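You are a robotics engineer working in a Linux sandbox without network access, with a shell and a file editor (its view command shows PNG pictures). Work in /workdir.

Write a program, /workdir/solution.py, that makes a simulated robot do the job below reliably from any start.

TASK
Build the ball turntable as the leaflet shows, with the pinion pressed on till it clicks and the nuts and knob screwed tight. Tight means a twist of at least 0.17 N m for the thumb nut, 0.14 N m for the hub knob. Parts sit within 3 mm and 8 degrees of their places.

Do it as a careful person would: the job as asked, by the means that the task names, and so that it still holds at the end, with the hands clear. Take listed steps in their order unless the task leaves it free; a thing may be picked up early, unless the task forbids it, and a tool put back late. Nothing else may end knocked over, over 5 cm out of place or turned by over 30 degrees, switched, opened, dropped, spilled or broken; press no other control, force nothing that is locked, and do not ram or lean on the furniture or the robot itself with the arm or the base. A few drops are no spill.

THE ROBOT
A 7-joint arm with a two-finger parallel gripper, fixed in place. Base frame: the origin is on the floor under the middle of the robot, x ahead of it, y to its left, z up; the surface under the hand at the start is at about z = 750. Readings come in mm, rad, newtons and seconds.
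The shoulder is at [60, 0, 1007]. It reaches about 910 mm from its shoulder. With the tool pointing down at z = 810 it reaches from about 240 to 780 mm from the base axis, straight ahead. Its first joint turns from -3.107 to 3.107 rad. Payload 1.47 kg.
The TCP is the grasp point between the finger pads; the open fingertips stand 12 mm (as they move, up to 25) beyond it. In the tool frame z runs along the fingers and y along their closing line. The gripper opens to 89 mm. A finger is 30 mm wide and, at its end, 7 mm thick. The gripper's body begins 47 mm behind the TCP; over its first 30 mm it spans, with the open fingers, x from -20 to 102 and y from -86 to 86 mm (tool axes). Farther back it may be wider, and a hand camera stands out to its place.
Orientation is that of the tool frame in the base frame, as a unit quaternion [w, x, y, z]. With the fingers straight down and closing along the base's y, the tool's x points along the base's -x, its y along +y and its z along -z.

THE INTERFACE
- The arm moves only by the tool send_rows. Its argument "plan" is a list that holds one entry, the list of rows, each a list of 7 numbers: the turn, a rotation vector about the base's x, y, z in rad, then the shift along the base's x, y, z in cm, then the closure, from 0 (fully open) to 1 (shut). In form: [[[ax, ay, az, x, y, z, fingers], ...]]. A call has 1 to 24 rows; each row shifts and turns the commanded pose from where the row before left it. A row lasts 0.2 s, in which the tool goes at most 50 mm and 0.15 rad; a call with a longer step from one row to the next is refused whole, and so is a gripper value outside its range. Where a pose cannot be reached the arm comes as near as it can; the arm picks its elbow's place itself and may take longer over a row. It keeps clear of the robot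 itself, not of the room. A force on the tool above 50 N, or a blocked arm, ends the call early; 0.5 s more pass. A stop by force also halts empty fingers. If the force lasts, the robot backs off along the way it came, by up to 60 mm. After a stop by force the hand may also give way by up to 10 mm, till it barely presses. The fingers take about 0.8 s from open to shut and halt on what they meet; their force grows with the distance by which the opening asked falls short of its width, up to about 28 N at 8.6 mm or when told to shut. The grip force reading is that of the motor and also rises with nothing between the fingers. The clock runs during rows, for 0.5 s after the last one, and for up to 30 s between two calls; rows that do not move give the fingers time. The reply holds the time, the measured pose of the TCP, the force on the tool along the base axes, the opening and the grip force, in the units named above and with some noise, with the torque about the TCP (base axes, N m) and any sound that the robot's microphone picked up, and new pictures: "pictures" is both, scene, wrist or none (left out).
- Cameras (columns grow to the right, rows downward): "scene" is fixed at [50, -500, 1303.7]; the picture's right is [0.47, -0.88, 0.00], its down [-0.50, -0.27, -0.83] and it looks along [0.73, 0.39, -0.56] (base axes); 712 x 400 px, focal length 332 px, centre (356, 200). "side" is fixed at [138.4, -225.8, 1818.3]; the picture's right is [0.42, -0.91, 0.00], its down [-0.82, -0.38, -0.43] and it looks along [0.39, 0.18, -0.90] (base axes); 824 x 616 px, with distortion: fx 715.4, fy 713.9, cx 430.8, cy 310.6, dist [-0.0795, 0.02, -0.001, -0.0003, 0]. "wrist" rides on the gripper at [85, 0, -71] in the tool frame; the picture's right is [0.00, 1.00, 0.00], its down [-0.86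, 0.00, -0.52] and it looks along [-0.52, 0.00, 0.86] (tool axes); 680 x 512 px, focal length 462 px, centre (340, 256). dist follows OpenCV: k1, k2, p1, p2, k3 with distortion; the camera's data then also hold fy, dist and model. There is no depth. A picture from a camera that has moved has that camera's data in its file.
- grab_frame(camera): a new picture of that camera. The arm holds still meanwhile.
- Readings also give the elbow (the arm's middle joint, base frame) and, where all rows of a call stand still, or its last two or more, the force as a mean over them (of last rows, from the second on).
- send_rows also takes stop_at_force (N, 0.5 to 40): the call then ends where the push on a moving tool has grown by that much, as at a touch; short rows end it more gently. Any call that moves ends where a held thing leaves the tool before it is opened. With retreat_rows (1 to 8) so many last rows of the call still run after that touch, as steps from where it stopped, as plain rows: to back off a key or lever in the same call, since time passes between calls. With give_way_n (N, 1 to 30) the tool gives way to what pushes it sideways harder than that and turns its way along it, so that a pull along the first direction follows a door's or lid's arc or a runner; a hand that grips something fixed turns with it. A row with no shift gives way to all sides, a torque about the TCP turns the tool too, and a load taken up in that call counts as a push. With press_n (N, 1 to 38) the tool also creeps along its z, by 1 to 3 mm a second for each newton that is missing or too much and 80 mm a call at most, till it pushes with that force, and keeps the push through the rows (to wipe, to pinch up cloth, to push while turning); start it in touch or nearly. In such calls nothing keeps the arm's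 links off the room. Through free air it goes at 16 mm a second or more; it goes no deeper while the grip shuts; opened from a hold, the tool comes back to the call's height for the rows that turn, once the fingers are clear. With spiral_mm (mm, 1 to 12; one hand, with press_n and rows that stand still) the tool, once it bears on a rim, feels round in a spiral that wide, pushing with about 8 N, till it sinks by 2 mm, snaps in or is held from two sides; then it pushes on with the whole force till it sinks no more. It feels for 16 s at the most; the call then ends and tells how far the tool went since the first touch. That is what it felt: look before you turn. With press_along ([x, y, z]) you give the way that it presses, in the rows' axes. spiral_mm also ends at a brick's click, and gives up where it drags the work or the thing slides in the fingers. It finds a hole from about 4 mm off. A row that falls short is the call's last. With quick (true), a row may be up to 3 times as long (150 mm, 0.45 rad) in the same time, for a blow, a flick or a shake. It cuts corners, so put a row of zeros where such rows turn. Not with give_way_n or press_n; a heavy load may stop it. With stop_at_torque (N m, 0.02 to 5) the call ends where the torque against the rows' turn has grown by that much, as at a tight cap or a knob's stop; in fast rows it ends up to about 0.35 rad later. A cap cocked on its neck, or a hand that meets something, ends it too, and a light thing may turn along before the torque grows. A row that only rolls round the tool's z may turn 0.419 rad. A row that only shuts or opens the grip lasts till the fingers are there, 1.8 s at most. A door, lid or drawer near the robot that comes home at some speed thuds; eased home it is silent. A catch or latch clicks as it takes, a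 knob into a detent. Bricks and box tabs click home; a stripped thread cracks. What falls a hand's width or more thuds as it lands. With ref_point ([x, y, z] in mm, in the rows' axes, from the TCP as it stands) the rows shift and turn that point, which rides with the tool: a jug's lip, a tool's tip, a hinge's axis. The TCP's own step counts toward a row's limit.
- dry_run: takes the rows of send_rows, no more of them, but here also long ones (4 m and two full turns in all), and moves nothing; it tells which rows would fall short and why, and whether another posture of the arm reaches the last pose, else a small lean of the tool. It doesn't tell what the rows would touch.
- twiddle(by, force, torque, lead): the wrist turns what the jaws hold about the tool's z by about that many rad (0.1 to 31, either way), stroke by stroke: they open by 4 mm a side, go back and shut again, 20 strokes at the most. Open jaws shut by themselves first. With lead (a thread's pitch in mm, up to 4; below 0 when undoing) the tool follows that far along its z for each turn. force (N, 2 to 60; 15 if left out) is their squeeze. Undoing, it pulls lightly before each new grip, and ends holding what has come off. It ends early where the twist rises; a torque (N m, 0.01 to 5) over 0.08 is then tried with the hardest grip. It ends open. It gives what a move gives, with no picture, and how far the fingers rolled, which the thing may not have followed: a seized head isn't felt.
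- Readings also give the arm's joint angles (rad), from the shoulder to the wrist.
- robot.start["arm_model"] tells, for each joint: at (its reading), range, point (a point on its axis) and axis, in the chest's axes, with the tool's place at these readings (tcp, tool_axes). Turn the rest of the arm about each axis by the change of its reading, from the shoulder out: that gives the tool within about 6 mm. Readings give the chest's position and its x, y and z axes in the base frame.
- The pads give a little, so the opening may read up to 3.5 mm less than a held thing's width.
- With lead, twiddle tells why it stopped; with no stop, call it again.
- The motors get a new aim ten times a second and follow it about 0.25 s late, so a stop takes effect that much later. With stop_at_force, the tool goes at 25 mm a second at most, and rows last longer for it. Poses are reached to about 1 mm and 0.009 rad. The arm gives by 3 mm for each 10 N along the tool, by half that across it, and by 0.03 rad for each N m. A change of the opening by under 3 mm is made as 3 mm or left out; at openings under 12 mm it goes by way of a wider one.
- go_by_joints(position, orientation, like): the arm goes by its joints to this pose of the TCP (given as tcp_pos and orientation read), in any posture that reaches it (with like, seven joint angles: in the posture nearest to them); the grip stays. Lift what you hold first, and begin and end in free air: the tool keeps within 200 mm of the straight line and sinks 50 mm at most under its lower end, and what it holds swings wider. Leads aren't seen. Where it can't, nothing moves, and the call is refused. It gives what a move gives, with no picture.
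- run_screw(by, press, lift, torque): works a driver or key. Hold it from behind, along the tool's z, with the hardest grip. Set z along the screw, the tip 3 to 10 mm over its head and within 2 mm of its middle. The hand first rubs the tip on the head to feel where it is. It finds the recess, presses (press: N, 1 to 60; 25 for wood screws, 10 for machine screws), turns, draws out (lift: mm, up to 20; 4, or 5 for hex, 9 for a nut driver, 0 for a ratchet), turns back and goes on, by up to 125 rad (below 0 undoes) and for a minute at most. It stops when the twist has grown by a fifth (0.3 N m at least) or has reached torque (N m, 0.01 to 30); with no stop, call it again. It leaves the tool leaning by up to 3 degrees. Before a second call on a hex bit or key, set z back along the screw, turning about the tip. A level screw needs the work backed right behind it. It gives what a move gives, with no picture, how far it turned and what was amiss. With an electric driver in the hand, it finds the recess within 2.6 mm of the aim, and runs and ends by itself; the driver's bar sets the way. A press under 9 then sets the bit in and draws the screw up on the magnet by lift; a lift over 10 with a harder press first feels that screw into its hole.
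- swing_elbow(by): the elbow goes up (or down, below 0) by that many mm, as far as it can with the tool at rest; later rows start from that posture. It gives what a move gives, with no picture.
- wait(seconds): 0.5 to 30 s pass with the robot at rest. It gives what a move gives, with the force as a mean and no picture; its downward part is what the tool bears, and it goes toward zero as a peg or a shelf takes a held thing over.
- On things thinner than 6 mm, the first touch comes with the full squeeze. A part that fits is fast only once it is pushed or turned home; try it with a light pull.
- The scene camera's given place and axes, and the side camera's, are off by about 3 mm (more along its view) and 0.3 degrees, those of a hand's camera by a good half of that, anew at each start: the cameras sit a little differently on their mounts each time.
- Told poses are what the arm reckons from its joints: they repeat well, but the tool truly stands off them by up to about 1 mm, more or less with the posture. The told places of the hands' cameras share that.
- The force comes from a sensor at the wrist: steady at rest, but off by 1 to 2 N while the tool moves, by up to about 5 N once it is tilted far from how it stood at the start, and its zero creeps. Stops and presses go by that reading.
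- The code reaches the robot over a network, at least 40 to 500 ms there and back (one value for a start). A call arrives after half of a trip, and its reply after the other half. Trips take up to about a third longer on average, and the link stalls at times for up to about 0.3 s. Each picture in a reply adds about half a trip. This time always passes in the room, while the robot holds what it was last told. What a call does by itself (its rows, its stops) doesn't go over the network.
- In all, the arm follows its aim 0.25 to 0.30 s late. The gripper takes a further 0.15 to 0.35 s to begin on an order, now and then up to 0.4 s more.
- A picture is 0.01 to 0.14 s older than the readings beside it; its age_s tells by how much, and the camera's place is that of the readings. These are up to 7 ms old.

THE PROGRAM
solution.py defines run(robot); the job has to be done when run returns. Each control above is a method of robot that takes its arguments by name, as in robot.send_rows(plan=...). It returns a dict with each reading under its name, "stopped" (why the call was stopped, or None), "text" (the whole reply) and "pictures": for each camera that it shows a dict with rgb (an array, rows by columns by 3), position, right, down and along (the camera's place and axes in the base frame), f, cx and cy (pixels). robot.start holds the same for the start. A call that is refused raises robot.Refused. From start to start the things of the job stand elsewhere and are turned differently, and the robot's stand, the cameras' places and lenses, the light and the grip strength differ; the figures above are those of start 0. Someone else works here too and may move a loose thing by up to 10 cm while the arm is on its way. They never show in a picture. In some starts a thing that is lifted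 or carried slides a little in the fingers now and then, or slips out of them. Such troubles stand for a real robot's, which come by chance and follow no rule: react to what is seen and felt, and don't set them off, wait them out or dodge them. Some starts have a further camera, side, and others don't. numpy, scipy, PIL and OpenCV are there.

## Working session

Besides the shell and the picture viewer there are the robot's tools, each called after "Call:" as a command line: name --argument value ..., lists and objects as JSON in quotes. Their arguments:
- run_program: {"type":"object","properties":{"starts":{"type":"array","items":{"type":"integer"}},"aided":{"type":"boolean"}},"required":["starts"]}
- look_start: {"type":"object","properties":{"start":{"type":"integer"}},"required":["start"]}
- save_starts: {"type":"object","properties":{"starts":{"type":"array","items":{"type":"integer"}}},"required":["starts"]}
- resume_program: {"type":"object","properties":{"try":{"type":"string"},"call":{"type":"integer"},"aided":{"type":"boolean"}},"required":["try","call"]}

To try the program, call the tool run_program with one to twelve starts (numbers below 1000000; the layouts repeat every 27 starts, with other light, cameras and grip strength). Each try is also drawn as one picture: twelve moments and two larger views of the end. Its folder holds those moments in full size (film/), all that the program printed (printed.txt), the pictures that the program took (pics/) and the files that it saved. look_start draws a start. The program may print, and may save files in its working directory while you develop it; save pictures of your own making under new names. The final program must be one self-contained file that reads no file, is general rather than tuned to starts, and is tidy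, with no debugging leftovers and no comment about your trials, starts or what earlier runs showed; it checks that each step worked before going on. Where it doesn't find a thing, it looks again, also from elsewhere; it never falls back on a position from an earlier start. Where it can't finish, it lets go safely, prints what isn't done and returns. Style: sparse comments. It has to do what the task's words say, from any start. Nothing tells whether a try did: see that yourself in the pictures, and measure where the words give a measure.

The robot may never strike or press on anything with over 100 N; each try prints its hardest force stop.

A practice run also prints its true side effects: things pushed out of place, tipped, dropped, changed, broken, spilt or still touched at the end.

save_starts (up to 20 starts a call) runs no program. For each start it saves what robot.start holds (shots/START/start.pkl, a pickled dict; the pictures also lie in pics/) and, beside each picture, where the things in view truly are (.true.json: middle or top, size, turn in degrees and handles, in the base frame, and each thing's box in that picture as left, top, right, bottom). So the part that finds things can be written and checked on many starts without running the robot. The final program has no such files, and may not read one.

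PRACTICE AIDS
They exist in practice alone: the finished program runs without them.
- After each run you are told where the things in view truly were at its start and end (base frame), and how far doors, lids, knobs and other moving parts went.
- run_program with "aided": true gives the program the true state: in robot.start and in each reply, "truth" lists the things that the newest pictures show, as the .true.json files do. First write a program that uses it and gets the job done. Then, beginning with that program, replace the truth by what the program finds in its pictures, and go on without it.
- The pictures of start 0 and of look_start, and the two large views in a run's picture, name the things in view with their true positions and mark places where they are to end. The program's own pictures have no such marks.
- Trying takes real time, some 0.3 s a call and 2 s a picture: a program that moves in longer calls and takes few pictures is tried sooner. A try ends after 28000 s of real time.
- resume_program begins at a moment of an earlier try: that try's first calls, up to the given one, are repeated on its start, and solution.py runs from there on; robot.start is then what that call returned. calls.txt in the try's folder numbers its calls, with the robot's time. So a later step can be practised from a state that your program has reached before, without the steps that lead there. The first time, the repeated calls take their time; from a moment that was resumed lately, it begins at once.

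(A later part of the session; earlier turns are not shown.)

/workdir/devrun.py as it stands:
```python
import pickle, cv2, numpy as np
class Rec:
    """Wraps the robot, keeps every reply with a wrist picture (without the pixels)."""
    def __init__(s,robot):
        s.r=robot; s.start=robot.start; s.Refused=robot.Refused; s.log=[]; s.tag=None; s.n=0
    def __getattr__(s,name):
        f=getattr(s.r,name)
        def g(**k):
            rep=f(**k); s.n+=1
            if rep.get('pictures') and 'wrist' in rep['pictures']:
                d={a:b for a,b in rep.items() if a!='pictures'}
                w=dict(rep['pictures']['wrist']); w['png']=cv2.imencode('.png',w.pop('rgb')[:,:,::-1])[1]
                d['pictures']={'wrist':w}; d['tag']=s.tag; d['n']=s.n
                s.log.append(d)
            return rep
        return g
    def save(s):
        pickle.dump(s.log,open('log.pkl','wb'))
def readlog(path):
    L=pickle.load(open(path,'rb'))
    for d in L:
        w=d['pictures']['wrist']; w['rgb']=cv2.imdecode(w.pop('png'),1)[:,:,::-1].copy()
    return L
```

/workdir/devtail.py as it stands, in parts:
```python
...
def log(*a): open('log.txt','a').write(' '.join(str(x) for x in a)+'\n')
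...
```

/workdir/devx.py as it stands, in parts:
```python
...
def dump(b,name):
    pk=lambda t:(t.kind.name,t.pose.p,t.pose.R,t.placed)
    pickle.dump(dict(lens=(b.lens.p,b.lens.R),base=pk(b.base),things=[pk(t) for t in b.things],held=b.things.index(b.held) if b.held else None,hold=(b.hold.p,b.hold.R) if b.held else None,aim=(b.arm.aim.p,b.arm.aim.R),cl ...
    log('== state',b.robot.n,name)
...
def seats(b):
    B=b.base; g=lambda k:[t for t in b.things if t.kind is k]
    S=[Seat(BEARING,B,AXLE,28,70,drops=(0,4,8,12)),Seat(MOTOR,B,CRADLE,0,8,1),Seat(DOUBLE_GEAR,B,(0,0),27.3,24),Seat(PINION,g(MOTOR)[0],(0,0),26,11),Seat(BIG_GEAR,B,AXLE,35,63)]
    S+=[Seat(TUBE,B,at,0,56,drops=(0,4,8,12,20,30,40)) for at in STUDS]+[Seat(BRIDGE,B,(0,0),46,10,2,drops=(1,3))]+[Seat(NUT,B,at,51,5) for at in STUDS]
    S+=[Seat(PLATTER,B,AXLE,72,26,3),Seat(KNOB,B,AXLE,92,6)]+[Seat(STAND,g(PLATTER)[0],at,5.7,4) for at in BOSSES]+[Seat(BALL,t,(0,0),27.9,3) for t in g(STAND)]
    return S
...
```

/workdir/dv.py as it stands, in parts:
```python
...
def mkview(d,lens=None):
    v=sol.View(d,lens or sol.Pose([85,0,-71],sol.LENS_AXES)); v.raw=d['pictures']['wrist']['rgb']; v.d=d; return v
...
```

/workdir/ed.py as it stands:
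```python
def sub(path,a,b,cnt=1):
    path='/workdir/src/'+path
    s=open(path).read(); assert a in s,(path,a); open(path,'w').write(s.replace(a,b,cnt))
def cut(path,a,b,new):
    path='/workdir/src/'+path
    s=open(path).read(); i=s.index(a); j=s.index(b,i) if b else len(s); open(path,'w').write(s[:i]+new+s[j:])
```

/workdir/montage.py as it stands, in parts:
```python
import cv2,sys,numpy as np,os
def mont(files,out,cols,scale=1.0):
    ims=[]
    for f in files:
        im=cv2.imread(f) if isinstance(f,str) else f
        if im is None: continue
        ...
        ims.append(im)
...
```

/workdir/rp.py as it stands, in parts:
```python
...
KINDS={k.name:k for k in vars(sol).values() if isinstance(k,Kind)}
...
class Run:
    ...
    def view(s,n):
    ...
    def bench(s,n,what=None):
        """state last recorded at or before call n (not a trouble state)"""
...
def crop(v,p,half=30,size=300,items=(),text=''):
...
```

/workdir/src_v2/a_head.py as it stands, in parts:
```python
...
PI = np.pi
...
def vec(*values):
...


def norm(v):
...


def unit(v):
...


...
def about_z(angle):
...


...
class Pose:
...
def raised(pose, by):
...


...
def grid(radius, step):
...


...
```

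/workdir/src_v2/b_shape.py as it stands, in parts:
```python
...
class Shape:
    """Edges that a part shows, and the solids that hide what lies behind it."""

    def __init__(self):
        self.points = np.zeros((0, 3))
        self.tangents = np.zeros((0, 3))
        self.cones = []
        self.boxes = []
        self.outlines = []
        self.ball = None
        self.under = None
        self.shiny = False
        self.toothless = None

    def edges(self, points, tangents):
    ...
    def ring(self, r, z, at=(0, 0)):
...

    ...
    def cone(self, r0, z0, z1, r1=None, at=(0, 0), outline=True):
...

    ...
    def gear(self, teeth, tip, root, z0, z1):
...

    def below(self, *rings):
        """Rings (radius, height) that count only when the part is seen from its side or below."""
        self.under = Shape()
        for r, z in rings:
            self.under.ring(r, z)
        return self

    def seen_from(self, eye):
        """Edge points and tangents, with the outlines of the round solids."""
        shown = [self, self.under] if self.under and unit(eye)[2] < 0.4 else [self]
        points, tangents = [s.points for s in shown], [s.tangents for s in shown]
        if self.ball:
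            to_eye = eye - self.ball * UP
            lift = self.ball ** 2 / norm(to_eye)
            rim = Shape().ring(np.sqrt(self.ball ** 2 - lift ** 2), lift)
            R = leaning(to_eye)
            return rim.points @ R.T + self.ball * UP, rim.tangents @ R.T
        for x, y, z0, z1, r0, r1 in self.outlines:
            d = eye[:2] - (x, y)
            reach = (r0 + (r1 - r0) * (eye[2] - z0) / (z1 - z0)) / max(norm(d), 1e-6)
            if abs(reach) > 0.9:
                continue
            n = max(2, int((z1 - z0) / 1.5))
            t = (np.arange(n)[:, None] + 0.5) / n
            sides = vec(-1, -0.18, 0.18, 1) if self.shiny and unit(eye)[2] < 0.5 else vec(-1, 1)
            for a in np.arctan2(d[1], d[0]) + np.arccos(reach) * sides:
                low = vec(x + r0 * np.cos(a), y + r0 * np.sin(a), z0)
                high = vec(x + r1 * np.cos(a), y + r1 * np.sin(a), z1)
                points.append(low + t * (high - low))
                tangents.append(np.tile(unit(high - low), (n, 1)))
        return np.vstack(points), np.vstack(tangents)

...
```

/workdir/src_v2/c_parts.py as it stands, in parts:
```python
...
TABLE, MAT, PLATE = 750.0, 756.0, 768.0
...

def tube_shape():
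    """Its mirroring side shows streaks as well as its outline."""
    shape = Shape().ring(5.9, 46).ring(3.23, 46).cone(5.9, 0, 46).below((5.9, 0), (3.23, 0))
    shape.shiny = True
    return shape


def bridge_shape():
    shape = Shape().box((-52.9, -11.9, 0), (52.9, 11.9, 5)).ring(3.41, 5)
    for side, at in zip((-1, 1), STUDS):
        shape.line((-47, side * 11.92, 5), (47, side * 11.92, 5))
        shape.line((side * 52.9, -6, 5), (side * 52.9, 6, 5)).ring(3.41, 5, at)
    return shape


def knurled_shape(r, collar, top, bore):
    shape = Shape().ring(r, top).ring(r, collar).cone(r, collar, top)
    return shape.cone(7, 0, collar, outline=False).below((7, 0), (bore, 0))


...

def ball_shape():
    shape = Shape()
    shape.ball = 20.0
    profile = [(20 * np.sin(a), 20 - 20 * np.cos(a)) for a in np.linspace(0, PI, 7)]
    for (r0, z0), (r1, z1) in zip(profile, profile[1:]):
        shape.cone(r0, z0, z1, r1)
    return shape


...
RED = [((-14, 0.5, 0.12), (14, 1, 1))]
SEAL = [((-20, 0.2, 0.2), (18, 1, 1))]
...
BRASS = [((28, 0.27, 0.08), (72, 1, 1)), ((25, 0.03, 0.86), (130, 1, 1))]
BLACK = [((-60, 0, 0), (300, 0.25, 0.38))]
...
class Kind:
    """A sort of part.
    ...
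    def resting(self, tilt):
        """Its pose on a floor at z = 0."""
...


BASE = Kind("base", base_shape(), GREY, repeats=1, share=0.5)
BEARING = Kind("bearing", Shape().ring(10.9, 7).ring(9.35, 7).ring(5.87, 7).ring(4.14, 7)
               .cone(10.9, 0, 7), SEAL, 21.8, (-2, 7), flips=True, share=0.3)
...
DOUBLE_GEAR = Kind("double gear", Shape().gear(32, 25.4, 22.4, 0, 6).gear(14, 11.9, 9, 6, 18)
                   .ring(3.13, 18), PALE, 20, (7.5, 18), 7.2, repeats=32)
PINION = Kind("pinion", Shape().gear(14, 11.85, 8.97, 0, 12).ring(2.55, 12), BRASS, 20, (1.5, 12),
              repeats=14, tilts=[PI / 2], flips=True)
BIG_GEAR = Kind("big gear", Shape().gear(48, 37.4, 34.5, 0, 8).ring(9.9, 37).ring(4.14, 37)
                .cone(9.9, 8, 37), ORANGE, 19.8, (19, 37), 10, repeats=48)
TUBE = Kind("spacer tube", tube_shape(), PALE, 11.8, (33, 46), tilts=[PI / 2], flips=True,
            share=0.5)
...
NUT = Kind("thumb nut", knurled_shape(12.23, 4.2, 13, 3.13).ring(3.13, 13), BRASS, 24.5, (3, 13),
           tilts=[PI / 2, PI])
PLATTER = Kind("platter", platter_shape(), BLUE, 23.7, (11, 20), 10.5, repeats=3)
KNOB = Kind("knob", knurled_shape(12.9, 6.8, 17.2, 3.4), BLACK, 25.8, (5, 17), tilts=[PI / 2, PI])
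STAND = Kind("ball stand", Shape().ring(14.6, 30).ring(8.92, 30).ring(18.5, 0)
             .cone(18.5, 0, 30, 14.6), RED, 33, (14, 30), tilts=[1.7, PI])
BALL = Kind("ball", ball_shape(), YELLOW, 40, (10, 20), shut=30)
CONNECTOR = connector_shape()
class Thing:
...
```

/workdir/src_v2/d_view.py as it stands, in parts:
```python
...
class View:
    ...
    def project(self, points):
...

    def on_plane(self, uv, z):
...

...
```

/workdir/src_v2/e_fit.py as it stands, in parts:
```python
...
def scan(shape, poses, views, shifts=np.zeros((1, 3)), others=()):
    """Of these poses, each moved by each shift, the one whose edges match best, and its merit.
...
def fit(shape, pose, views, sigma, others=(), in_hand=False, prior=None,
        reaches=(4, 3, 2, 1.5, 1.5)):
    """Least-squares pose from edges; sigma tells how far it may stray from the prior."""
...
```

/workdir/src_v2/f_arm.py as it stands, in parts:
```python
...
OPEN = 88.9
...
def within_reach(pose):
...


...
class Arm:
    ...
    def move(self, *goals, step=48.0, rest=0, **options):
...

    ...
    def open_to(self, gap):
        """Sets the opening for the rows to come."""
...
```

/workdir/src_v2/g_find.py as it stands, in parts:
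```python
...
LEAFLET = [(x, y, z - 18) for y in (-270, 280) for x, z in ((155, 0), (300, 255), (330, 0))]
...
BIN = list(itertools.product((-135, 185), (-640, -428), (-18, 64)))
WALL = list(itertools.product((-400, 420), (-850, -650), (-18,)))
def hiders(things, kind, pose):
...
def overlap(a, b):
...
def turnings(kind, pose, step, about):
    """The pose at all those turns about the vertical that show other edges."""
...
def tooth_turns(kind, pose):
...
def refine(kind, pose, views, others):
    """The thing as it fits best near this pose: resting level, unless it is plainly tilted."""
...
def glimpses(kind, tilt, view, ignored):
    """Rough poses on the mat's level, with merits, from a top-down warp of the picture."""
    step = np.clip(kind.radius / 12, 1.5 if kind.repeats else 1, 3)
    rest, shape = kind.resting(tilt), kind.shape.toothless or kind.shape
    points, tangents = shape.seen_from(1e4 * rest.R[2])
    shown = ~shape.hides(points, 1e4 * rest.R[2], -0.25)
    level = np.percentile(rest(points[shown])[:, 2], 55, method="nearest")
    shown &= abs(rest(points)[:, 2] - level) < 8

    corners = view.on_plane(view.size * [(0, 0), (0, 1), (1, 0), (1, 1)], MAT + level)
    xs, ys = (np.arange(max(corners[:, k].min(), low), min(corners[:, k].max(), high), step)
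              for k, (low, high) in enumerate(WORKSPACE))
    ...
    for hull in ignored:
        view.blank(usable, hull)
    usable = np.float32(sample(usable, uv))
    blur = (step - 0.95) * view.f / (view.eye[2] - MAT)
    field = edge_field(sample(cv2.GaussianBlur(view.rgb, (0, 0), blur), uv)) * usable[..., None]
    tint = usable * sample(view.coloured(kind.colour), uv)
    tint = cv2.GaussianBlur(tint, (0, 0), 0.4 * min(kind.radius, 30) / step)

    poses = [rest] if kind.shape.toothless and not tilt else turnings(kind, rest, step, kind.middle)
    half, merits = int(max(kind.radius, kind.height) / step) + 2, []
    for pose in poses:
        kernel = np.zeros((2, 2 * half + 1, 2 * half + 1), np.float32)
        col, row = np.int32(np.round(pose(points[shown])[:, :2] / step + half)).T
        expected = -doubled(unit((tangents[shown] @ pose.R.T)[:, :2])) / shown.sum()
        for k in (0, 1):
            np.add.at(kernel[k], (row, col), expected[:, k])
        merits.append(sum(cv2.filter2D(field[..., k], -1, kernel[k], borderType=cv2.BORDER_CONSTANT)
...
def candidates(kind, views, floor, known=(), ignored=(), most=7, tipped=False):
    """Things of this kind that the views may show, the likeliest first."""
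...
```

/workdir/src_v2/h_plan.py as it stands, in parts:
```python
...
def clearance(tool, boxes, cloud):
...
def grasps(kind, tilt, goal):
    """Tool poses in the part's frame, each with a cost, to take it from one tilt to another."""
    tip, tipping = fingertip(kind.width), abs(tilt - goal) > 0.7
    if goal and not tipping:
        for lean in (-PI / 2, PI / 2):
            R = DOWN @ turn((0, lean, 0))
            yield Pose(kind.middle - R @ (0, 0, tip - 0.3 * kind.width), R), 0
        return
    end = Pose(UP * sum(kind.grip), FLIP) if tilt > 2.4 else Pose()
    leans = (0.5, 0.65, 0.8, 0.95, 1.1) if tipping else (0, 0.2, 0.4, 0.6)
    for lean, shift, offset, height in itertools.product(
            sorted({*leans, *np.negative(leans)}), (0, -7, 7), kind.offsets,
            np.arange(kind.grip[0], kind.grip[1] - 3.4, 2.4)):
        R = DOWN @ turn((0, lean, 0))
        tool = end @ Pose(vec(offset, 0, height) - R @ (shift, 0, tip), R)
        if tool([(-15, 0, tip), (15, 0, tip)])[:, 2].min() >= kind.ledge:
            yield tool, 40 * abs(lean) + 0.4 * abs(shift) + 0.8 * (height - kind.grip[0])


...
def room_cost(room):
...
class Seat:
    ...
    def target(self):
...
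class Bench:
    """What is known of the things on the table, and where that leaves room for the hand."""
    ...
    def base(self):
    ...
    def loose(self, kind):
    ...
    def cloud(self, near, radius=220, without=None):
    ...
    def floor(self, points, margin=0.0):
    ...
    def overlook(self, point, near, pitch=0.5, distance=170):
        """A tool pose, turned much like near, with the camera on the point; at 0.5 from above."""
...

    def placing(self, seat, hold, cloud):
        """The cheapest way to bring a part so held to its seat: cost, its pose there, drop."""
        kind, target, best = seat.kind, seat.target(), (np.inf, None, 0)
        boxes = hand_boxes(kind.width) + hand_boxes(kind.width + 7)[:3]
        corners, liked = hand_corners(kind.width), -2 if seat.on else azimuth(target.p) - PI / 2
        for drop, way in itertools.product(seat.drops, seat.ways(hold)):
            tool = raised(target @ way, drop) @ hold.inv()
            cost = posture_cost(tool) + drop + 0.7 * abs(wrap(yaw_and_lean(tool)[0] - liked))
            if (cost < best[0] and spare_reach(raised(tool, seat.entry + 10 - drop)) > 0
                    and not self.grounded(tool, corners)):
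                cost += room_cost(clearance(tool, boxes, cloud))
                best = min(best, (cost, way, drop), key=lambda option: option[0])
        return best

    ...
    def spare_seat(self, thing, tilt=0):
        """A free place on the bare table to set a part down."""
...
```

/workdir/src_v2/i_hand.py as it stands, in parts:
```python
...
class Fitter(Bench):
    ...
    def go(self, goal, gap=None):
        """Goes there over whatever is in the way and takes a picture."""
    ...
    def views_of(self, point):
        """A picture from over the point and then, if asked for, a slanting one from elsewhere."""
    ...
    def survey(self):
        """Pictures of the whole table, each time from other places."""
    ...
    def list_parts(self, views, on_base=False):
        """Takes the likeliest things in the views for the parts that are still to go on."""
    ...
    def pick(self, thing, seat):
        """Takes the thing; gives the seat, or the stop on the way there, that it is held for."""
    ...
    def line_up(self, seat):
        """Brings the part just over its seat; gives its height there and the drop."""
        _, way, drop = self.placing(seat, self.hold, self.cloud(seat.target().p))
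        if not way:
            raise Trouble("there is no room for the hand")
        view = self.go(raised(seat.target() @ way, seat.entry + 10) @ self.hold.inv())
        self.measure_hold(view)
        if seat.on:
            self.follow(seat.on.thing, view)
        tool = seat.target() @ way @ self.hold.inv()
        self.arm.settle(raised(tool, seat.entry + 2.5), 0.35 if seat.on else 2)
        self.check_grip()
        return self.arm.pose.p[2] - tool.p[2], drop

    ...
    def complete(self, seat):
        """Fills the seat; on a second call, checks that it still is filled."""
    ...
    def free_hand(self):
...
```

View /workdir/pics/x.png

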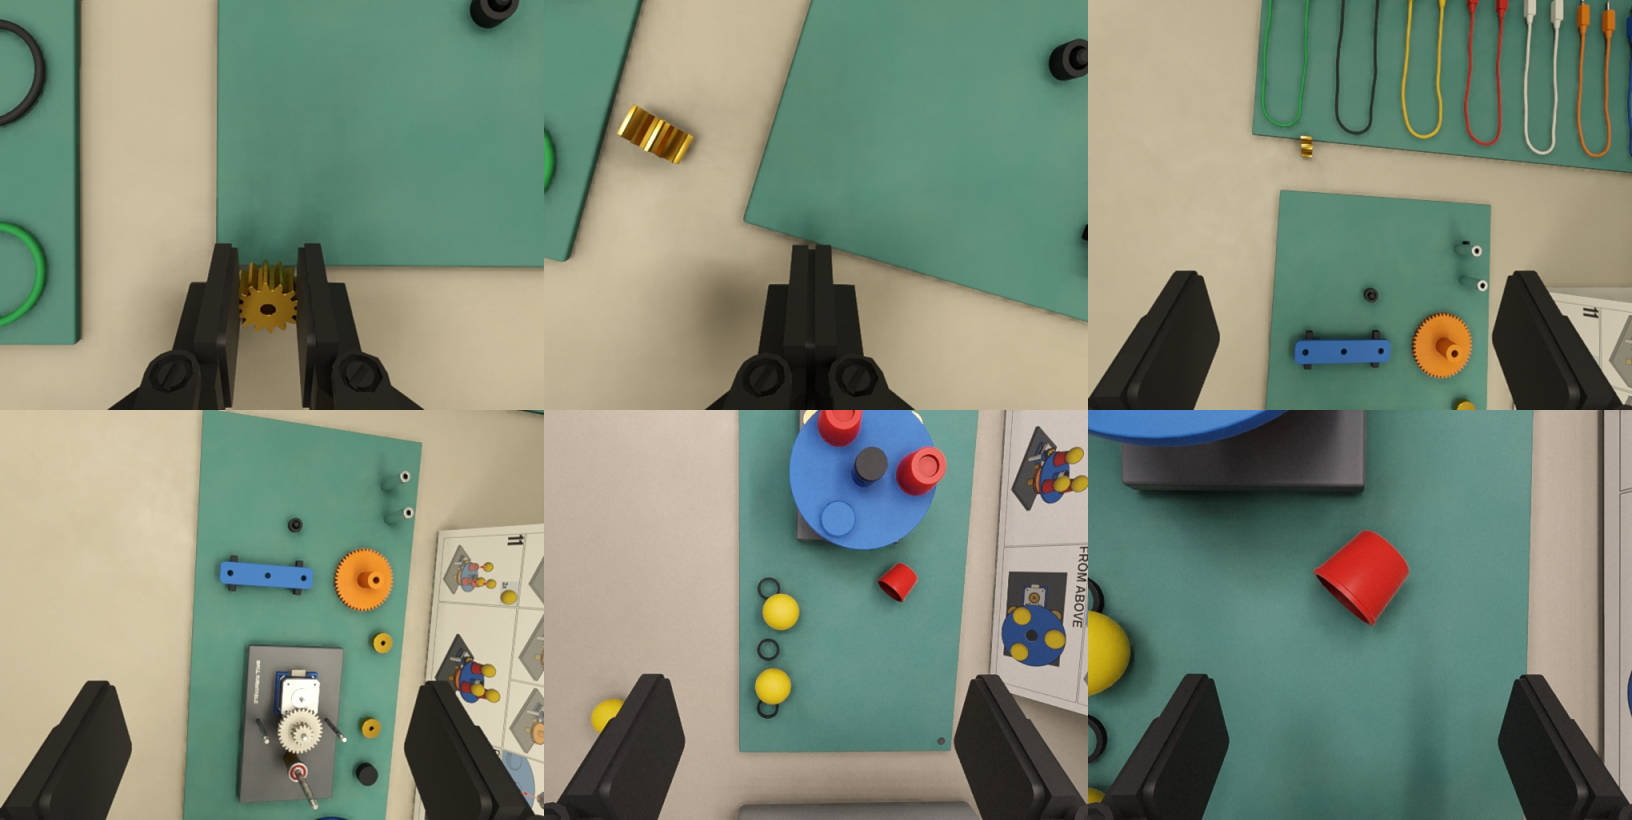

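```bash
cd /workdir && cat > e.py <<'E'
from ed import *
cut('b_shape.py','    def below(self','        points, tangents = [s.points','''    def below(self, under):
        """Adds edges that count only when the part is seen from its side or from below."""
        self.under = under
        return self

    def seen_from(self, eye):
        """Edge points and tangents, with the outlines of the round solids."""
        shown = [self, self.under] if self.under and unit(eye)[2] < 0.4 else [self]
''')
sub('b_shape.py','for x, y, z0, z1, r0, r1 in self.outlines:','for x, y, z0, z1, r0, r1 in sum((s.outlines for s in shown), []):')
cut('c_parts.py','def tube_shape','def bridge_shape','''def bearing_shape():
    shape, under = Shape().cone(10.9, 0, 7), Shape()
    for r in (10.9, 9.35, 5.87, 4.14):
        shape.ring(r, 7)
        under.ring(r, 0)
    return shape.below(under)


def pinion_shape():
    shape = Shape(shiny=True).gear(14, 11.85, 8.97, 0, 12).ring(2.55, 12)
    return shape.below(Shape().gear(14, 11.85, 8.97, 0, 0).ring(2.55, 0).cone(11.5, 0, 12))


def tube_shape():
    shape = Shape(shiny=True).ring(5.9, 46).ring(3.23, 46).cone(5.9, 0, 46)
    return shape.below(Shape().ring(5.9, 0).ring(3.23, 0))


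''')
sub('c_parts.py','.below((7, 0), (bore, 0))','.below(Shape().ring(7, 0).ring(bore, 0))')
sub('c_parts.py','''def ball_shape():''','''def stand_shape():
    shape = Shape().ring(14.6, 30).ring(8.92, 30).ring(18.5, 0).cone(18.5, 0, 30, 14.6)
    return shape.below(Shape().ring(16, 0))


def ball_shape():''')
cut('c_parts.py','BEARING = ','MOTOR = ','''BEARING = Kind("bearing", bearing_shape(), SEAL, 21.8, (-2, 7), tilts=[PI / 2], flips=True,
               share=0.3)
''')
cut('c_parts.py','PINION = ','BIG_GEAR = ','''PINION = Kind("pinion", pinion_shape(), BRASS, 20, (1.5, 12), repeats=14, tilts=[PI / 2],
              flips=True)
''')
cut('c_parts.py','KNOB = ','BALL = ','''KNOB = Kind("knob", knurled_shape(12.9, 6.8, 17.2, 3.4), BLACK, 25.8, (5, 17),
            tilts=[PI / 2, 0.86, PI])
STAND = Kind("ball stand", stand_shape(), RED, 33, (14, 30), tilts=[1.7, PI])
''')
sub('b_shape.py','''    """Edges that a part shows, and the solids that hide what lies behind it."""

    def __init__(self):''','''    """Edges that a part shows, and the solids that hide what lies behind it.

    The side of a shiny one shows streaks as well as its outline.
    """

    def __init__(self, shiny=False):''')
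sub('b_shape.py','self.shiny = False','self.shiny = shiny')
sub('g_find.py','rest, shape = kind.resting(tilt), kind.shape.toothless or kind.shape','''blurred = kind.shape.toothless and not tilt
    rest, shape = kind.resting(tilt), kind.shape.toothless if blurred else kind.shape''')
sub('g_find.py','poses = [rest] if kind.shape.toothless and not tilt else','poses = [rest] if blurred else')
sub('h_plan.py','sorted({*leans, *np.negative(leans)}), (0, -7, 7), kind.offsets','sorted({*leans, *np.negative(leans)}), (0, -6, 6, -9, 9), kind.offsets')
sub('h_plan.py','def placing(self, seat, hold, cloud):','def placing(self, seat, hold, cloud, slack=0.0):')
sub('h_plan.py','cost += room_cost(clearance(tool, boxes, cloud))','cost += room_cost(clearance(tool, boxes, cloud) + slack)')
sub('i_hand.py','self.cloud(seat.target().p))\n        if not way','self.cloud(seat.target().p), 1.3)\n        if not way')
E
python3 e.py
cat > x_drop.py <<'E'

def drop_test(f,thing,h,rng):
    seat=next(s for s in f.seats if s.kind is thing.kind)
    stop=f.spare_seat(thing)
    try:
        f.pick(thing,stop)
        spots=[f.base.pose((rng.uniform(-220,110),rng.uniform(-330,300),0)) for _ in range(60)]
        spot=max(spots,key=lambda p:min(norm((f.cloud(p,without=thing)-p)[:,:2]).min(initial=200),70)-0.05*norm((p-thing.pose.p)[:2]))
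        spot[2]=MAT+h
        d=about_z(rng.uniform(0,7))[0]
        goal=Pose(spot-25*d-f.arm.aim.R@f.hold.p,f.arm.aim.R)
        f.go(within_reach(goal))
        f.arm.open_to(thing.kind.width+25); f.held=None; f.things.remove(thing)
        f.arm.move(Pose(f.arm.aim.p+60*d,f.arm.aim.R),step=15,rest=3)
        spot[2]=MAT
        f.arm.move(raised(f.arm.aim,60))
        v=f.go(f.overlook(spot,f.arm.aim,0.5,300),OPEN)
        ign=[f.base.pose(x) for x in (LEAFLET,BIN,WALL)]
        c=[t for t in candidates(thing.kind,[v],f.floor,f.things,ign,tipped=True) if not any(overlap(t,o) for o in f.things[1:])]
        n=f.arm.robot.n
        if c:
            t=c[0]; f.things.append(t); t.placed=True
            for v in f.views_of(t.middle): pass
            log('DROP',thing.kind.name,h,n,f.arm.robot.n,'at',spot[:2],'found',t.middle,f'tilt {t.pose.tilt:.2f} m {t.merit:.2f}')
        else: log('DROP',thing.kind.name,h,n,'at',spot[:2],'not found')
    except Trouble as e:
        log('FAILED',thing.kind.name,e); f.free_hand()
def _run(robot):
    f=Fitter(robot); f.complete(f.seats[0]); rng=np.random.default_rng(int(abs(f.things[3].pose.p[0])*1000))
    ts=[t for k in (NUT,KNOB,PINION,STAND,BEARING,DOUBLE_GEAR,TUBE,BALL) for t in f.loose(k)]
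    for i,t in enumerate(ts[:-1]):
        if t in f.things: drop_test(f,t,rng.choice([50,120]),rng)
    log('SURVEY',robot.n); f.things=f.things[:1]; f.list_parts(f.survey())
E
sh mk.sh x_drop.py
```

```text
1606 sol.py
```

Call:
run_program --starts '[0,4,5,11]' --aided true

```text
start 0: the program ran to its end; ended at 470 s after 165 calls; force stops 0; side effects: tt ball0 on the floor; picture: runs/021_start0/film.png
truly, at the start (base frame, mm): pancake stepper middle [395.0, 332.0, 768.0], turned 64.0 degrees; double gear middle [556.0, 279.0, 765.0], turned -17.0 degrees; ball bearing middle [568.0, 215.0, 767.0], turned -90.0 degrees; big gear middle [658.0, 158.0, 774.0], turned -90.0 degrees; spacer tube middle [685.0, 280.0, 779.0], turned -90.0 degrees; spacer tube middle [501.0, 77.0, 779.0], turned 43.0 degrees; bridge plate middle [538.0, 155.0, 767.0], turned 0.0 degrees; round platter middle [640.0, -212.0, 766.0], turned -90.0 degrees; ball stand middle [695.0, -332.0, 771.0], turned -90.0 degrees; practice ball middle [459.0, -102.0, 776.0], turned -44.0 degrees; ball stand middle [611.0, -339.0, 771.0], turned 176.0 degrees; practice ball middle [409.0, -408.0, 770.0], turned 13.0 degrees; ball stand middle [550.0, -346.0, 771.0], turned -36.0 degrees; practice ball middle [502.0, -275.0, 776.0], turned -154.0 degrees; thumb nut middle [682.0, 30.0, 762.0], turned -90.0 degrees; thumb nut middle [682.0, -25.0, 762.0], turned -90.0 degrees
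truly, at the end (base frame, mm): pancake stepper middle [395.0, 332.0, 768.0], turned 64.0 degrees; double gear middle [515.0, 251.0, 765.0], turned -8.0 degrees; ball bearing middle [397.0, 110.0, 753.0], turned -94.0 degrees; big gear middle [658.0, 158.0, 774.0], turned -90.0 degrees; spacer tube middle [622.0, 282.0, 779.0], turned -112.0 degrees; spacer tube middle [531.0, 103.0, 762.0], turned -77.0 degrees; bridge plate middle [538.0, 155.0, 767.0], turned 0.0 degrees; round platter middle [640.0, -212.0, 766.0], turned -90.0 degrees; ball stand middle [390.0, -163.0, 767.0], turned 114.0 degrees; practice ball middle [115.0, 468.0, 20.0], turned 36.0 degrees; ball stand middle [322.0, 42.0, 767.0], turned 26.0 degrees; practice ball middle [409.0, -408.0, 770.0], turned 13.0 degrees; ball stand middle [421.0, -293.0, 765.0], turned -33.0 degrees; practice ball middle [472.0, -215.0, 776.0], turned -154.0 degrees; thumb nut middle [348.0, -36.0, 756.0], turned -44.0 degrees; thumb nut middle [484.0, 81.0, 762.0], turned -105.0 degrees

start 4: the program ran to its end; ended at 483 s after 183 calls; force stops 0; side effects: tt ball0 on the floor; picture: runs/021_start4/film.png
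truly, at the start (base frame, mm): pancake stepper middle [500.0, 332.0, 773.0], turned 67.0 degrees; double gear middle [596.0, 402.0, 765.0], turned 149.0 degrees; ball bearing middle [618.0, 315.0, 767.0], turned -90.0 degrees; big gear middle [718.0, 233.0, 774.0], turned -75.0 degrees; spacer tube middle [735.0, 380.0, 779.0], turned -90.0 degrees; spacer tube middle [735.0, 334.0, 779.0], turned -90.0 degrees; bridge plate middle [588.0, 255.0, 767.0], turned 0.0 degrees; round platter middle [674.0, -108.0, 766.0], turned -104.0 degrees; ball stand middle [745.0, -232.0, 771.0], turned -90.0 degrees; practice ball middle [516.0, -32.0, 776.0], turned 42.0 degrees; ball stand middle [677.0, -232.0, 771.0], turned -90.0 degrees; practice ball middle [447.0, -119.0, 770.0], turned -73.0 degrees; ball stand middle [609.0, -232.0, 771.0], turned -90.0 degrees; practice ball middle [539.0, -261.0, 776.0], turned -105.0 degrees; thumb nut middle [732.0, 130.0, 762.0], turned -90.0 degrees; thumb nut middle [732.0, 75.0, 762.0], turned -90.0 degrees
truly, at the end (base frame, mm): pancake stepper middle [500.0, 332.0, 773.0], turned 67.0 degrees; double gear middle [656.0, 363.0, 765.0], turned 144.0 degrees; ball bearing middle [379.0, 168.0, 753.0], turned 38.0 degrees; big gear middle [718.0, 233.0, 774.0], turned -75.0 degrees; spacer tube middle [413.0, 283.0, 773.0], turned -97.0 degrees; spacer tube middle [719.0, 329.0, 779.0], turned -90.0 degrees; bridge plate middle [588.0, 255.0, 767.0], turned 0.0 degrees; round platter middle [674.0, -108.0, 766.0], turned -104.0 degrees; ball stand middle [711.0, -230.0, 771.0], turned -98.0 degrees; practice ball middle [503.0, -37.0, 20.0], turned 77.0 degrees; ball stand middle [535.0, -158.0, 773.0], turned -101.0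 degrees; practice ball middle [447.0, -119.0, 770.0], turned -73.0 degrees; ball stand middle [452.0, -211.0, 765.0], turned -64.0 degrees; practice ball middle [467.0, -62.0, 770.0], turned -86.0 degrees; thumb nut middle [457.0, 58.0, 756.0], turned -90.0 degrees; thumb nut middle [529.0, 128.0, 762.0], turned -130.0 degrees

start 5: the program ran to its end; ended at 581 s after 200 calls; force stops 0; side effects: none; picture: runs/021_start5/film.png
truly, at the start (base frame, mm): pancake stepper middle [516.0, 356.0, 768.0], turned 150.0 degrees; double gear middle [612.0, 305.0, 765.0], turned 7.0 degrees; ball bearing middle [568.0, 215.0, 767.0], turned -90.0 degrees; big gear middle [667.0, 142.0, 774.0], turned 61.0 degrees; spacer tube middle [685.0, 280.0, 779.0], turned -90.0 degrees; spacer tube middle [685.0, 234.0, 779.0], turned -90.0 degrees; bridge plate middle [538.0, 155.0, 767.0], turned 0.0 degrees; round platter middle [640.0, -212.0, 766.0], turned -90.0 degrees; ball stand middle [695.0, -332.0, 771.0], turned -90.0 degrees; practice ball middle [463.0, 27.0, 776.0], turned -152.0 degrees; ball stand middle [627.0, -332.0, 771.0], turned -90.0 degrees; practice ball middle [397.0, -294.0, 770.0], turned 139.0 degrees; ball stand middle [570.0, -347.0, 771.0], turned -31.0 degrees; practice ball middle [470.0, -386.0, 770.0], turned -138.0 degrees; thumb nut middle [688.0, 20.0, 762.0], turned 44.0 degrees; thumb nut middle [682.0, -25.0, 762.0], turned -90.0 degrees
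truly, at the end (base frame, mm): pancake stepper middle [516.0, 356.0, 768.0], turned 150.0 degrees; double gear middle [523.0, 255.0, 765.0], turned 6.0 degrees; ball bearing middle [365.0, 53.0, 753.0], turned -90.0 degrees; big gear middle [667.0, 142.0, 774.0], turned 61.0 degrees; spacer tube middle [417.0, 281.0, 773.0], turned -84.0 degrees; spacer tube middle [635.0, 255.0, 762.0], turned -80.0 degrees; bridge plate middle [538.0, 155.0, 767.0], turned 0.0 degrees; round platter middle [640.0, -212.0, 766.0], turned -90.0 degrees; ball stand middle [399.0, -167.0, 767.0], turned -44.0 degrees; practice ball middle [399.0, 27.0, 770.0], turned 20.0 degrees; ball stand middle [529.0, -258.0, 771.0], turned -96.0 degrees; practice ball middle [397.0, -294.0, 770.0], turned 139.0 degrees; ball stand middle [418.0, -44.0, 767.0], turned 15.0 degrees; practice ball middle [623.0, -340.0, 776.0], turned -106.0 degrees; thumb nut middle [400.0, 116.0, 756.0], turned 45.0 degrees; thumb nut middle [329.0, -297.0, 763.0], turned -109.0 degrees

start 11: the program ran to its end; ended at 552 s after 203 calls; force stops 0; side effects: none; picture: runs/021_start11/film.png
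truly, at the start (base frame, mm): pancake stepper middle [510.0, 436.0, 774.0], turned 112.0 degrees; double gear middle [580.0, 392.0, 765.0], turned -83.0 degrees; ball bearing middle [568.0, 315.0, 767.0], turned -90.0 degrees; big gear middle [658.0, 258.0, 774.0], turned -90.0 degrees; spacer tube middle [685.0, 380.0, 779.0], turned -90.0 degrees; spacer tube middle [685.0, 334.0, 779.0], turned -90.0 degrees; bridge plate middle [538.0, 255.0, 767.0], turned 0.0 degrees; round platter middle [640.0, -112.0, 766.0], turned -90.0 degrees; ball stand middle [719.0, -211.0, 771.0], turned 178.0 degrees; practice ball middle [479.0, 61.0, 776.0], turned 26.0 degrees; ball stand middle [659.0, -255.0, 771.0], turned -62.0 degrees; practice ball middle [504.0, -178.0, 776.0], turned -24.0 degrees; ball stand middle [535.0, -124.0, 771.0], turned -75.0 degrees; practice ball middle [353.0, -256.0, 770.0], turned -80.0 degrees; thumb nut middle [678.0, 146.0, 762.0], turned -130.0 degrees; thumb nut middle [682.0, 75.0, 762.0], turned -90.0 degrees
truly, at the end (base frame, mm): pancake stepper middle [510.0, 436.0, 774.0], turned 112.0 degrees; double gear middle [573.0, 371.0, 765.0], turned -83.0 degrees; ball bearing middle [471.0, 341.0, 759.0], turned -91.0 degrees; big gear middle [658.0, 258.0, 774.0], turned -90.0 degrees; spacer tube middle [678.0, 368.0, 779.0], turned -84.0 degrees; spacer tube middle [416.0, 288.0, 773.0], turned -90.0 degrees; bridge plate middle [538.0, 255.0, 767.0], turned 0.0 degrees; round platter middle [640.0, -112.0, 766.0], turned -90.0 degrees; ball stand middle [584.0, -228.0, 771.0], turned 168.0 degrees; practice ball middle [431.0, 46.0, 770.0], turned 25.0 degrees; ball stand middle [368.0, -113.0, 765.0], turned -58.0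 degrees; practice ball middle [360.0, 40.0, 770.0], turned -33.0 degrees; ball stand middle [500.0, -77.0, 773.0], turned -69.0 degrees; practice ball middle [353.0, -256.0, 770.0], turned -80.0 degrees; thumb nut middle [411.0, 157.0, 756.0], turned -146.0 degrees; thumb nut middle [435.0, -47.0, 756.0], turned -90.0 degrees
```

```bash
cd /workdir && grep -h "DROP\|FAILED\|Trace" runs/021_*/log.txt | cut -c1-120; cat > v.py <<'E'
from rp import *
import re
ims=[]
for s in (0,4,5,11):
    r=Run('021',s)
    for l in open(r.dir+'/log.txt'):
        m=re.match(r'DROP (.*?) (\d+) (\d+) (\d+) at .* found \[(.*?)\] tilt (\S+)',l)
        if m and m[1] in('knob','pinion','thumb nut'):
            n=int(m[4]); ims.append(crop(r.view(n),np.array(m[5].split(),float),25,190,text=f'{s} {n} h{m[2]} {m[6]}'))
mont(ims,'pics/x.png',8)
E
python3 v.py
```

```text
DROP thumb nut 120 19 22 at [415.  -25.3] found [484.5  75.6 762.8] tilt 0.44 m 0.16
DROP thumb nut 50 33 35 at [433.6   5.1] found [347.5 -35.6 755.8] tilt 0.00 m 0.63
FAILED knob it isn't where it was seen
DROP pinion 50 50 52 at [380.  224.6] found [377.2 223.2 755.9] tilt 0.00 m 0.58
DROP ball stand 50 64 66 at [ 470.7 -190.7] found [ 388.5 -163.6  765.2] tilt 1.70 m 0.62
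DROP ball stand 120 77 at [ 494.4 -182.9] not found
DROP ball stand 120 90 93 at [ 417.3 -297.9] found [ 421.  -292.6  764.8] tilt 0.00 m 0.68
DROP bearing 50 105 108 at [398.8 111.8] found [396.8 110.4 753. ] tilt 0.00 m 0.78
DROP double gear 120 119 121 at [513.1 249.6] found [514.2 249.7 765.4] tilt 0.00 m 0.71
FAILED spacer tube it isn't where it was seen
DROP spacer tube 120 137 139 at [619.2 277.8] found [620.8 281.9 778.5] tilt 0.00 m 0.78
DROP ball 50 152 156 at [ 468.9 -210. ] found [ 472.3 -214.3  775.7] tilt 0.00 m 0.74
FAILED ball it isn't where it was seen
DROP thumb nut 50 19 21 at [410.  143.4] found [411.  155.9 756.5] tilt 0.00 m 0.79
DROP thumb nut 50 33 37 at [444.5 -39.6] found [435.3 -47.3 756.3] tilt 0.00 m 0.74
DROP knob 120 52 54 at [ 412.6 -182.3] found [ 403.5 -180.2  759.1] tilt 0.00 m 0.74
DROP pinion 50 67 69 at [408.7 381.4] found [399.7 389.5 755.7] tilt 0.00 m 0.72
DROP ball stand 50 80 83 at [499.6 -78.3] found [501.3 -77.  768.9] tilt 0.08 m 0.63
DROP ball stand 120 94 96 at [ 588.  -228.1] found [ 585.2 -227.6  769.9] tilt 0.00 m 0.63
DROP ball stand 50 107 109 at [ 372.9 -109.1] found [ 367.4 -113.4  765.2] tilt 0.00 m 0.66
DROP bearing 120 120 122 at [471.9 340.7] found [471.1 340.2 759.4] tilt 0.00 m 0.80
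DROP double gear 50 133 136 at [588.1 363.3] found [573.4 369.8 765.5] tilt 0.00 m 0.71
DROP spacer tube 50 150 152 at [414.4 271.4] found [416.4 288.8 772.2] tilt 0.00 m 0.66
DROP spacer tube 50 165 167 at [676.1 370.3] found [677.8 368.2 779.2] tilt 0.00 m 0.78
DROP ball 120 178 180 at [362.6  25.5] found [359.4  39.6 767.1] tilt 0.00 m 0.69
DROP ball 120 191 194 at [444.4  40.9] found [431.1  46.  766.8] tilt 0.00 m 0.71
DROP thumb nut 120 19 22 at [499.  117.6] found [528.2 127.2 762.1] tilt 0.00 m 0.81
DROP thumb nut 50 33 35 at [457.5  58.1] found [457.6  57.3 756.2] tilt 0.00 m 0.66
DROP knob 50 46 50 at [455.2 209.6] found [500.3 199.1 756.8] tilt 0.12 m 0.70
FAILED pinion it isn't where it was seen
DROP ball stand 120 63 67 at [ 536.4 -166.2] found [ 534.2 -158.8  772.6] tilt 0.05 m 0.47
DROP ball stand 120 78 80 at [ 432.1 -210.9] found [ 451.1 -210.7  764.9] tilt 0.00 m 0.67
DROP ball stand 50 91 93 at [ 710.9 -238.2] found [ 710.4 -229.   770.9] tilt 0.00 m 0.68
DROP bearing 50 106 108 at [416.8 227.4] found [379.9 167.6 752.8] tilt 0.00 m 0.60
DROP double gear 120 119 121 at [657.2 372.9] found [655.2 362.9 765.6] tilt 0.00 m 0.60
DROP spacer tube 120 133 137 at [418.7 285. ] found [413.5 282.6 772.4] tilt 0.00 m 0.75
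DROP spacer tube 50 148 150 at [733.1 322.4] found [717.9 328.7 779.1] tilt 0.00 m 0.80
DROP ball 50 161 at [509.1 -53.4] not found
DROP ball 50 172 175 at [494.2 -56.3] found [466.6 -62.9 767.5] tilt 0.00 m 0.66
DROP thumb nut 50 19 22 at [ 435.7 -181.1] found [ 327.4 -300.   756.6] tilt 0.50 m 0.31
DROP thumb nut 120 33 35 at [406.5 114.9] found [400.7 117.2 756. ] tilt 0.00 m 0.74
DROP knob 120 46 50 at [ 463.8 -212.5] found [ 512.1 -186.1  762.1] tilt 0.00 m 0.49
DROP pinion 50 61 64 at [372.9 235.3] found [291.9 245.8 755.9] tilt 0.00 m 0.19
DROP ball stand 50 78 80 at [ 516.  -270.7] found [ 529.9 -257.5  769.8] tilt 0.00 m 0.65
DROP ball stand 120 91 93 at [ 405.1 -158. ] found [ 398.7 -167.9  764.3] tilt 1.70 m 0.59
DROP ball stand 50 105 109 at [431.  -81.2] found [418.3 -43.9 763.6] tilt 1.70 m 0.66
DROP bearing 50 120 123 at [376.7  51.3] found [365.6  51.7 753.8] tilt 0.00 m 0.77
DROP double gear 50 134 136 at [524.9 257.9] found [522.4 256.2 765.7] tilt 0.00 m 0.78
DROP spacer tube 120 149 151 at [610.8 249.8] found [635.6 254.1 760.9] tilt 1.57 m 0.41
DROP spacer tube 50 162 166 at [416.8 276.6] found [416.3 280.7 772.5] tilt 0.00 m 0.73
DROP ball 50 177 180 at [441.6  59.9] found [399.2  25.3 766.7] tilt 0.00 m 0.71
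DROP ball 120 193 195 at [ 603.4 -340.4] found [ 622.3 -340.6  776.7] tilt 0.00 m 0.77
```

View /workdir/pics/x.png

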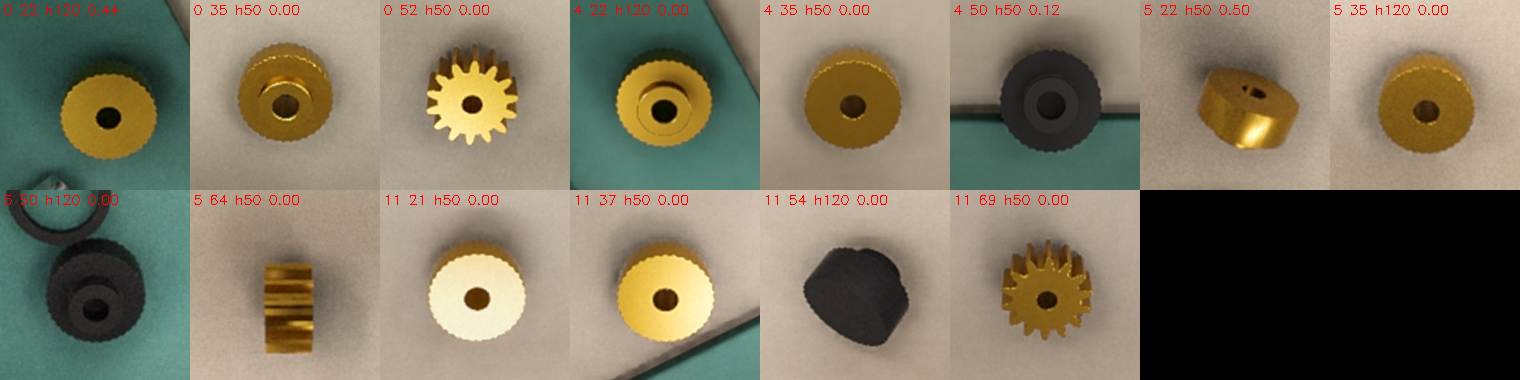

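```bash
cd /workdir && cat > t8.py <<'E'
# labelled close-ups of tipped and upright parts -> t8.pkl
from rp import *
import re,glob
C=[]
lab={(0,35):PI,(4,22):PI,(4,50):PI,(5,22):PI/2,(5,50):PI,(5,64):PI/2,(11,54):0.86,(4,67):1.7,(11,83):1.7}
for s in (0,4,5,11):
    r=Run('021',s); ns=sorted(r.raw)
    for l in open(r.dir+'/log.txt'):
        m=re.match(r'DROP (.*?) (\d+) (\d+) (\d+) at .* found \[(.*?)\] tilt (\S+)',l)
        if m and len(KINDS[m[1]].tilts)>1:
            n=int(m[4]); t=lab.get((s,n),float(m[6]) if float(m[6])>1 else 0)
            C.append(('021',s,[ns[ns.index(n)-1],n],m[1],np.array(m[5].split(),float),t))
C+=[('019',35,[323,324],'knob',vec(402.6,107.8,758),0.86),('019',62,[272,273],'knob',None,0.86),('019',62,[300,301],'knob',vec(402.4,108.2,758),0.86),('019',35,[440,441],'knob',vec(401.6,99.6,758),0.86)]
for run,ss in (('020',(57,64,75,77,79,63,78,56,68,89,60,61)),('019',(35,62))):
  for s in ss:
    r=Run(run,s); ms=[]
    for st in r.states:
        if st['what']=='measure': ms.append(st)
        if st['what'].startswith('trouble'): ms=[]
        if st['what']=='take' and len(ms)>=2 and st['held'] is not None:
            name,p,R,*_=ms[-1]['things'][st['held']] if ms[-1]['things'][st['held']][0]==st['things'][st['held']][0] else (None,0,0)
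            if name and len(KINDS[name].tilts)>1 and not(run=='019' and name!='spacer tube'):
                po=Pose(p,R); t=min(KINDS[name].tilts,key=lambda t:abs(t-po.tilt))
                C.append((run,s,[ms[0]['n'],ms[-1]['n']],name,po(KINDS[name].middle),t))
            ms=[]
out=[]
runs={}
for run,s,ns,name,p,t in C:
    if (run,s) not in runs: runs={(run,s):Run(run,s)}
    r=runs[run,s]
    if not all(n in r.raw for n in ns): print('skip',run,s,ns); continue
    b=r.bench(ns[0])
    if p is None: p=b.loose(KINDS[name])[0].middle
    out.append(dict(run=run,s=s,ns=ns,name=name,p=p,t=t,lens=(r.lens.p,r.lens.R),raw=[dict(r.raw[n]) for n in ns],base=(b.base.pose.p,b.base.pose.R),
        others=[(x.kind.name,x.pose.p,x.pose.R) for x in b.others() if norm((x.middle-p)[:2])>14]))
pickle.dump(out,open('t8.pkl','wb')); print(len(out))
E
python3 t8.py; cat > t9.py <<'E'
from rp import *
import time
def load(c):
    vs=[]
    for d in c['raw']:
        d=dict(d); w=dict(d['pictures']['wrist'])
        if 'png' in w: w['rgb']=cv2.imdecode(w.pop('png'),1)[:,:,::-1].copy()
        d['pictures']={'wrist':w}; vs.append(dv.mkview(d,Pose(*c['lens'])))
    b=Fitter.__new__(Fitter); Bench.__init__(b)
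    b.things=[Thing(KINDS[n],Pose(p,R)) for n,p,R in c['others']]; b.seats[0].thing=Thing(BASE,Pose(*c['base']))
    return b,vs,KINDS[c['name']]
CASES=pickle.load(open('t8.pkl','rb'))
def hyps(b,kind,p,views):
    out=[]
    for tilt in kind.tilts:
        rest=kind.resting(tilt); z=b.floor(p)+rest(kind.middle)[2]
        spot=views[0].on_plane(views[0].project(p[None]),z)[0]
        pose=Pose(rest.p+spot-rest(kind.middle),rest.R)
        others=hiders(b.things,kind,pose)
        poses=tooth_turns(kind,pose) if not tilt else turnings(kind,pose,1.5,kind.middle)
        pose,_=scan(kind.shape,poses,views,grid(9,0.8),others)
        t=refine(kind,pose,views,others)
        f=fit(kind.shape,t.pose,views,(1e-3,)*6,others,reaches=(1.5,))
        out.append((t,f))
    return out
if __name__=='__main__':
  ims=[]
  for c in CASES:
    if not eval(sys.argv[1]): continue
    b,vs,kind=load(c); s=f"{c['run']} {c['s']} {c['ns'][1]} {c['name'][-5:]} {c['t']:.2f}"
    for views in (vs[:1],vs):
        H=hyps(b,kind,c['p'],views)
        s+=' |'+' '.join(f"{'*' if abs(tl-c['t'])<.05 else ''}{t.merit*100:.0f}/{f.support*100:.0f}" for tl,(t,f) in zip(kind.tilts,H))
    print(s,flush=True)
    if c['t']:
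        t=H[int(np.argmin(abs(np.array(kind.tilts)-c['t'])))][0]
        ims+=[crop(v,t.middle,25,190,[(kind.shape,t.pose)],f"{c['s']} {c['ns'][1]}") for v in vs]
  if ims: mont(ims,'pics/x.png',8)
E
time python3 t9.py "c['t']>0"
```

```text
161
021 0 35 b nut 3.14 |69/91 20/34 *59/90 |61/82 19/31 *58/81
021 0 66 stand 1.70 |23/31 *55/80 22/32 |21/23 *60/62 19/25
021 4 22 b nut 3.14 |79/97 18/27 *67/95 |69/83 19/28 *67/92
021 4 50 knob 3.14 |57/78 27/42 44/45 *40/56 |53/57 20/31 37/40 *39/48
021 4 67 stand 1.70 |55/65 *23/31 30/43 |58/62 *29/30 29/25
021 5 22 b nut 1.57 |8/32 *24/65 11/29 |21/33 *50/80 12/31
021 5 50 knob 3.14 |43/94 13/36 32/45 *49/86 |48/53 14/32 29/38 *46/50
021 5 64 inion 1.57 |4/30 *48/85 |3/32 *49/76
021 5 93 stand 1.70 |25/41 *62/85 25/28 |22/23 *58/69 22/22
021 5 109 stand 1.70 |24/42 *61/89 20/30 |15/20 *53/55 28/35
021 5 151  tube 1.57 |0/22 *36/30 |-5/30 *43/53
021 11 54 knob 0.86 |61/65 23/45 *55/78 35/40 |49/46 26/38 *55/75 29/24
021 11 83 stand 1.70 |63/78 *23/30 37/50 |54/56 *30/33 31/28
019 35 324 knob 0.86 |61/53 16/31 *63/96 32/34 |47/44 23/34 *57/75 22/22
019 62 273 knob 0.86 |58/55 22/45 *56/77 29/30 |37/41 18/26 *54/60 23/23
019 62 301 knob 0.86 |60/66 21/34 *58/88 39/45 |48/50 20/31 *55/81 22/23
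019 35 441 knob 0.86 |59/62 20/32 *60/94 37/35 |48/47 24/34 *62/91 24/29
020 89 144  tube 1.57 |-10/37 *38/59 |0/27 *39/53
020 89 157  tube 1.57 |3/8 *34/60 |8/12 *41/52
019 35 134  tube 1.57 |6/14 *34/54 |4/10 *37/34
019 35 147  tube 1.57 |1/48 *37/61 |8/22 *42/41
019 62 125  tube 1.57 |3/18 *43/78 |9/11 *41/66
019 62 138  tube 1.57 |7/17 *33/38 |7/21 *42/50
real	0m22.024s
user	0m21.510s
sys	0m0.267s
```

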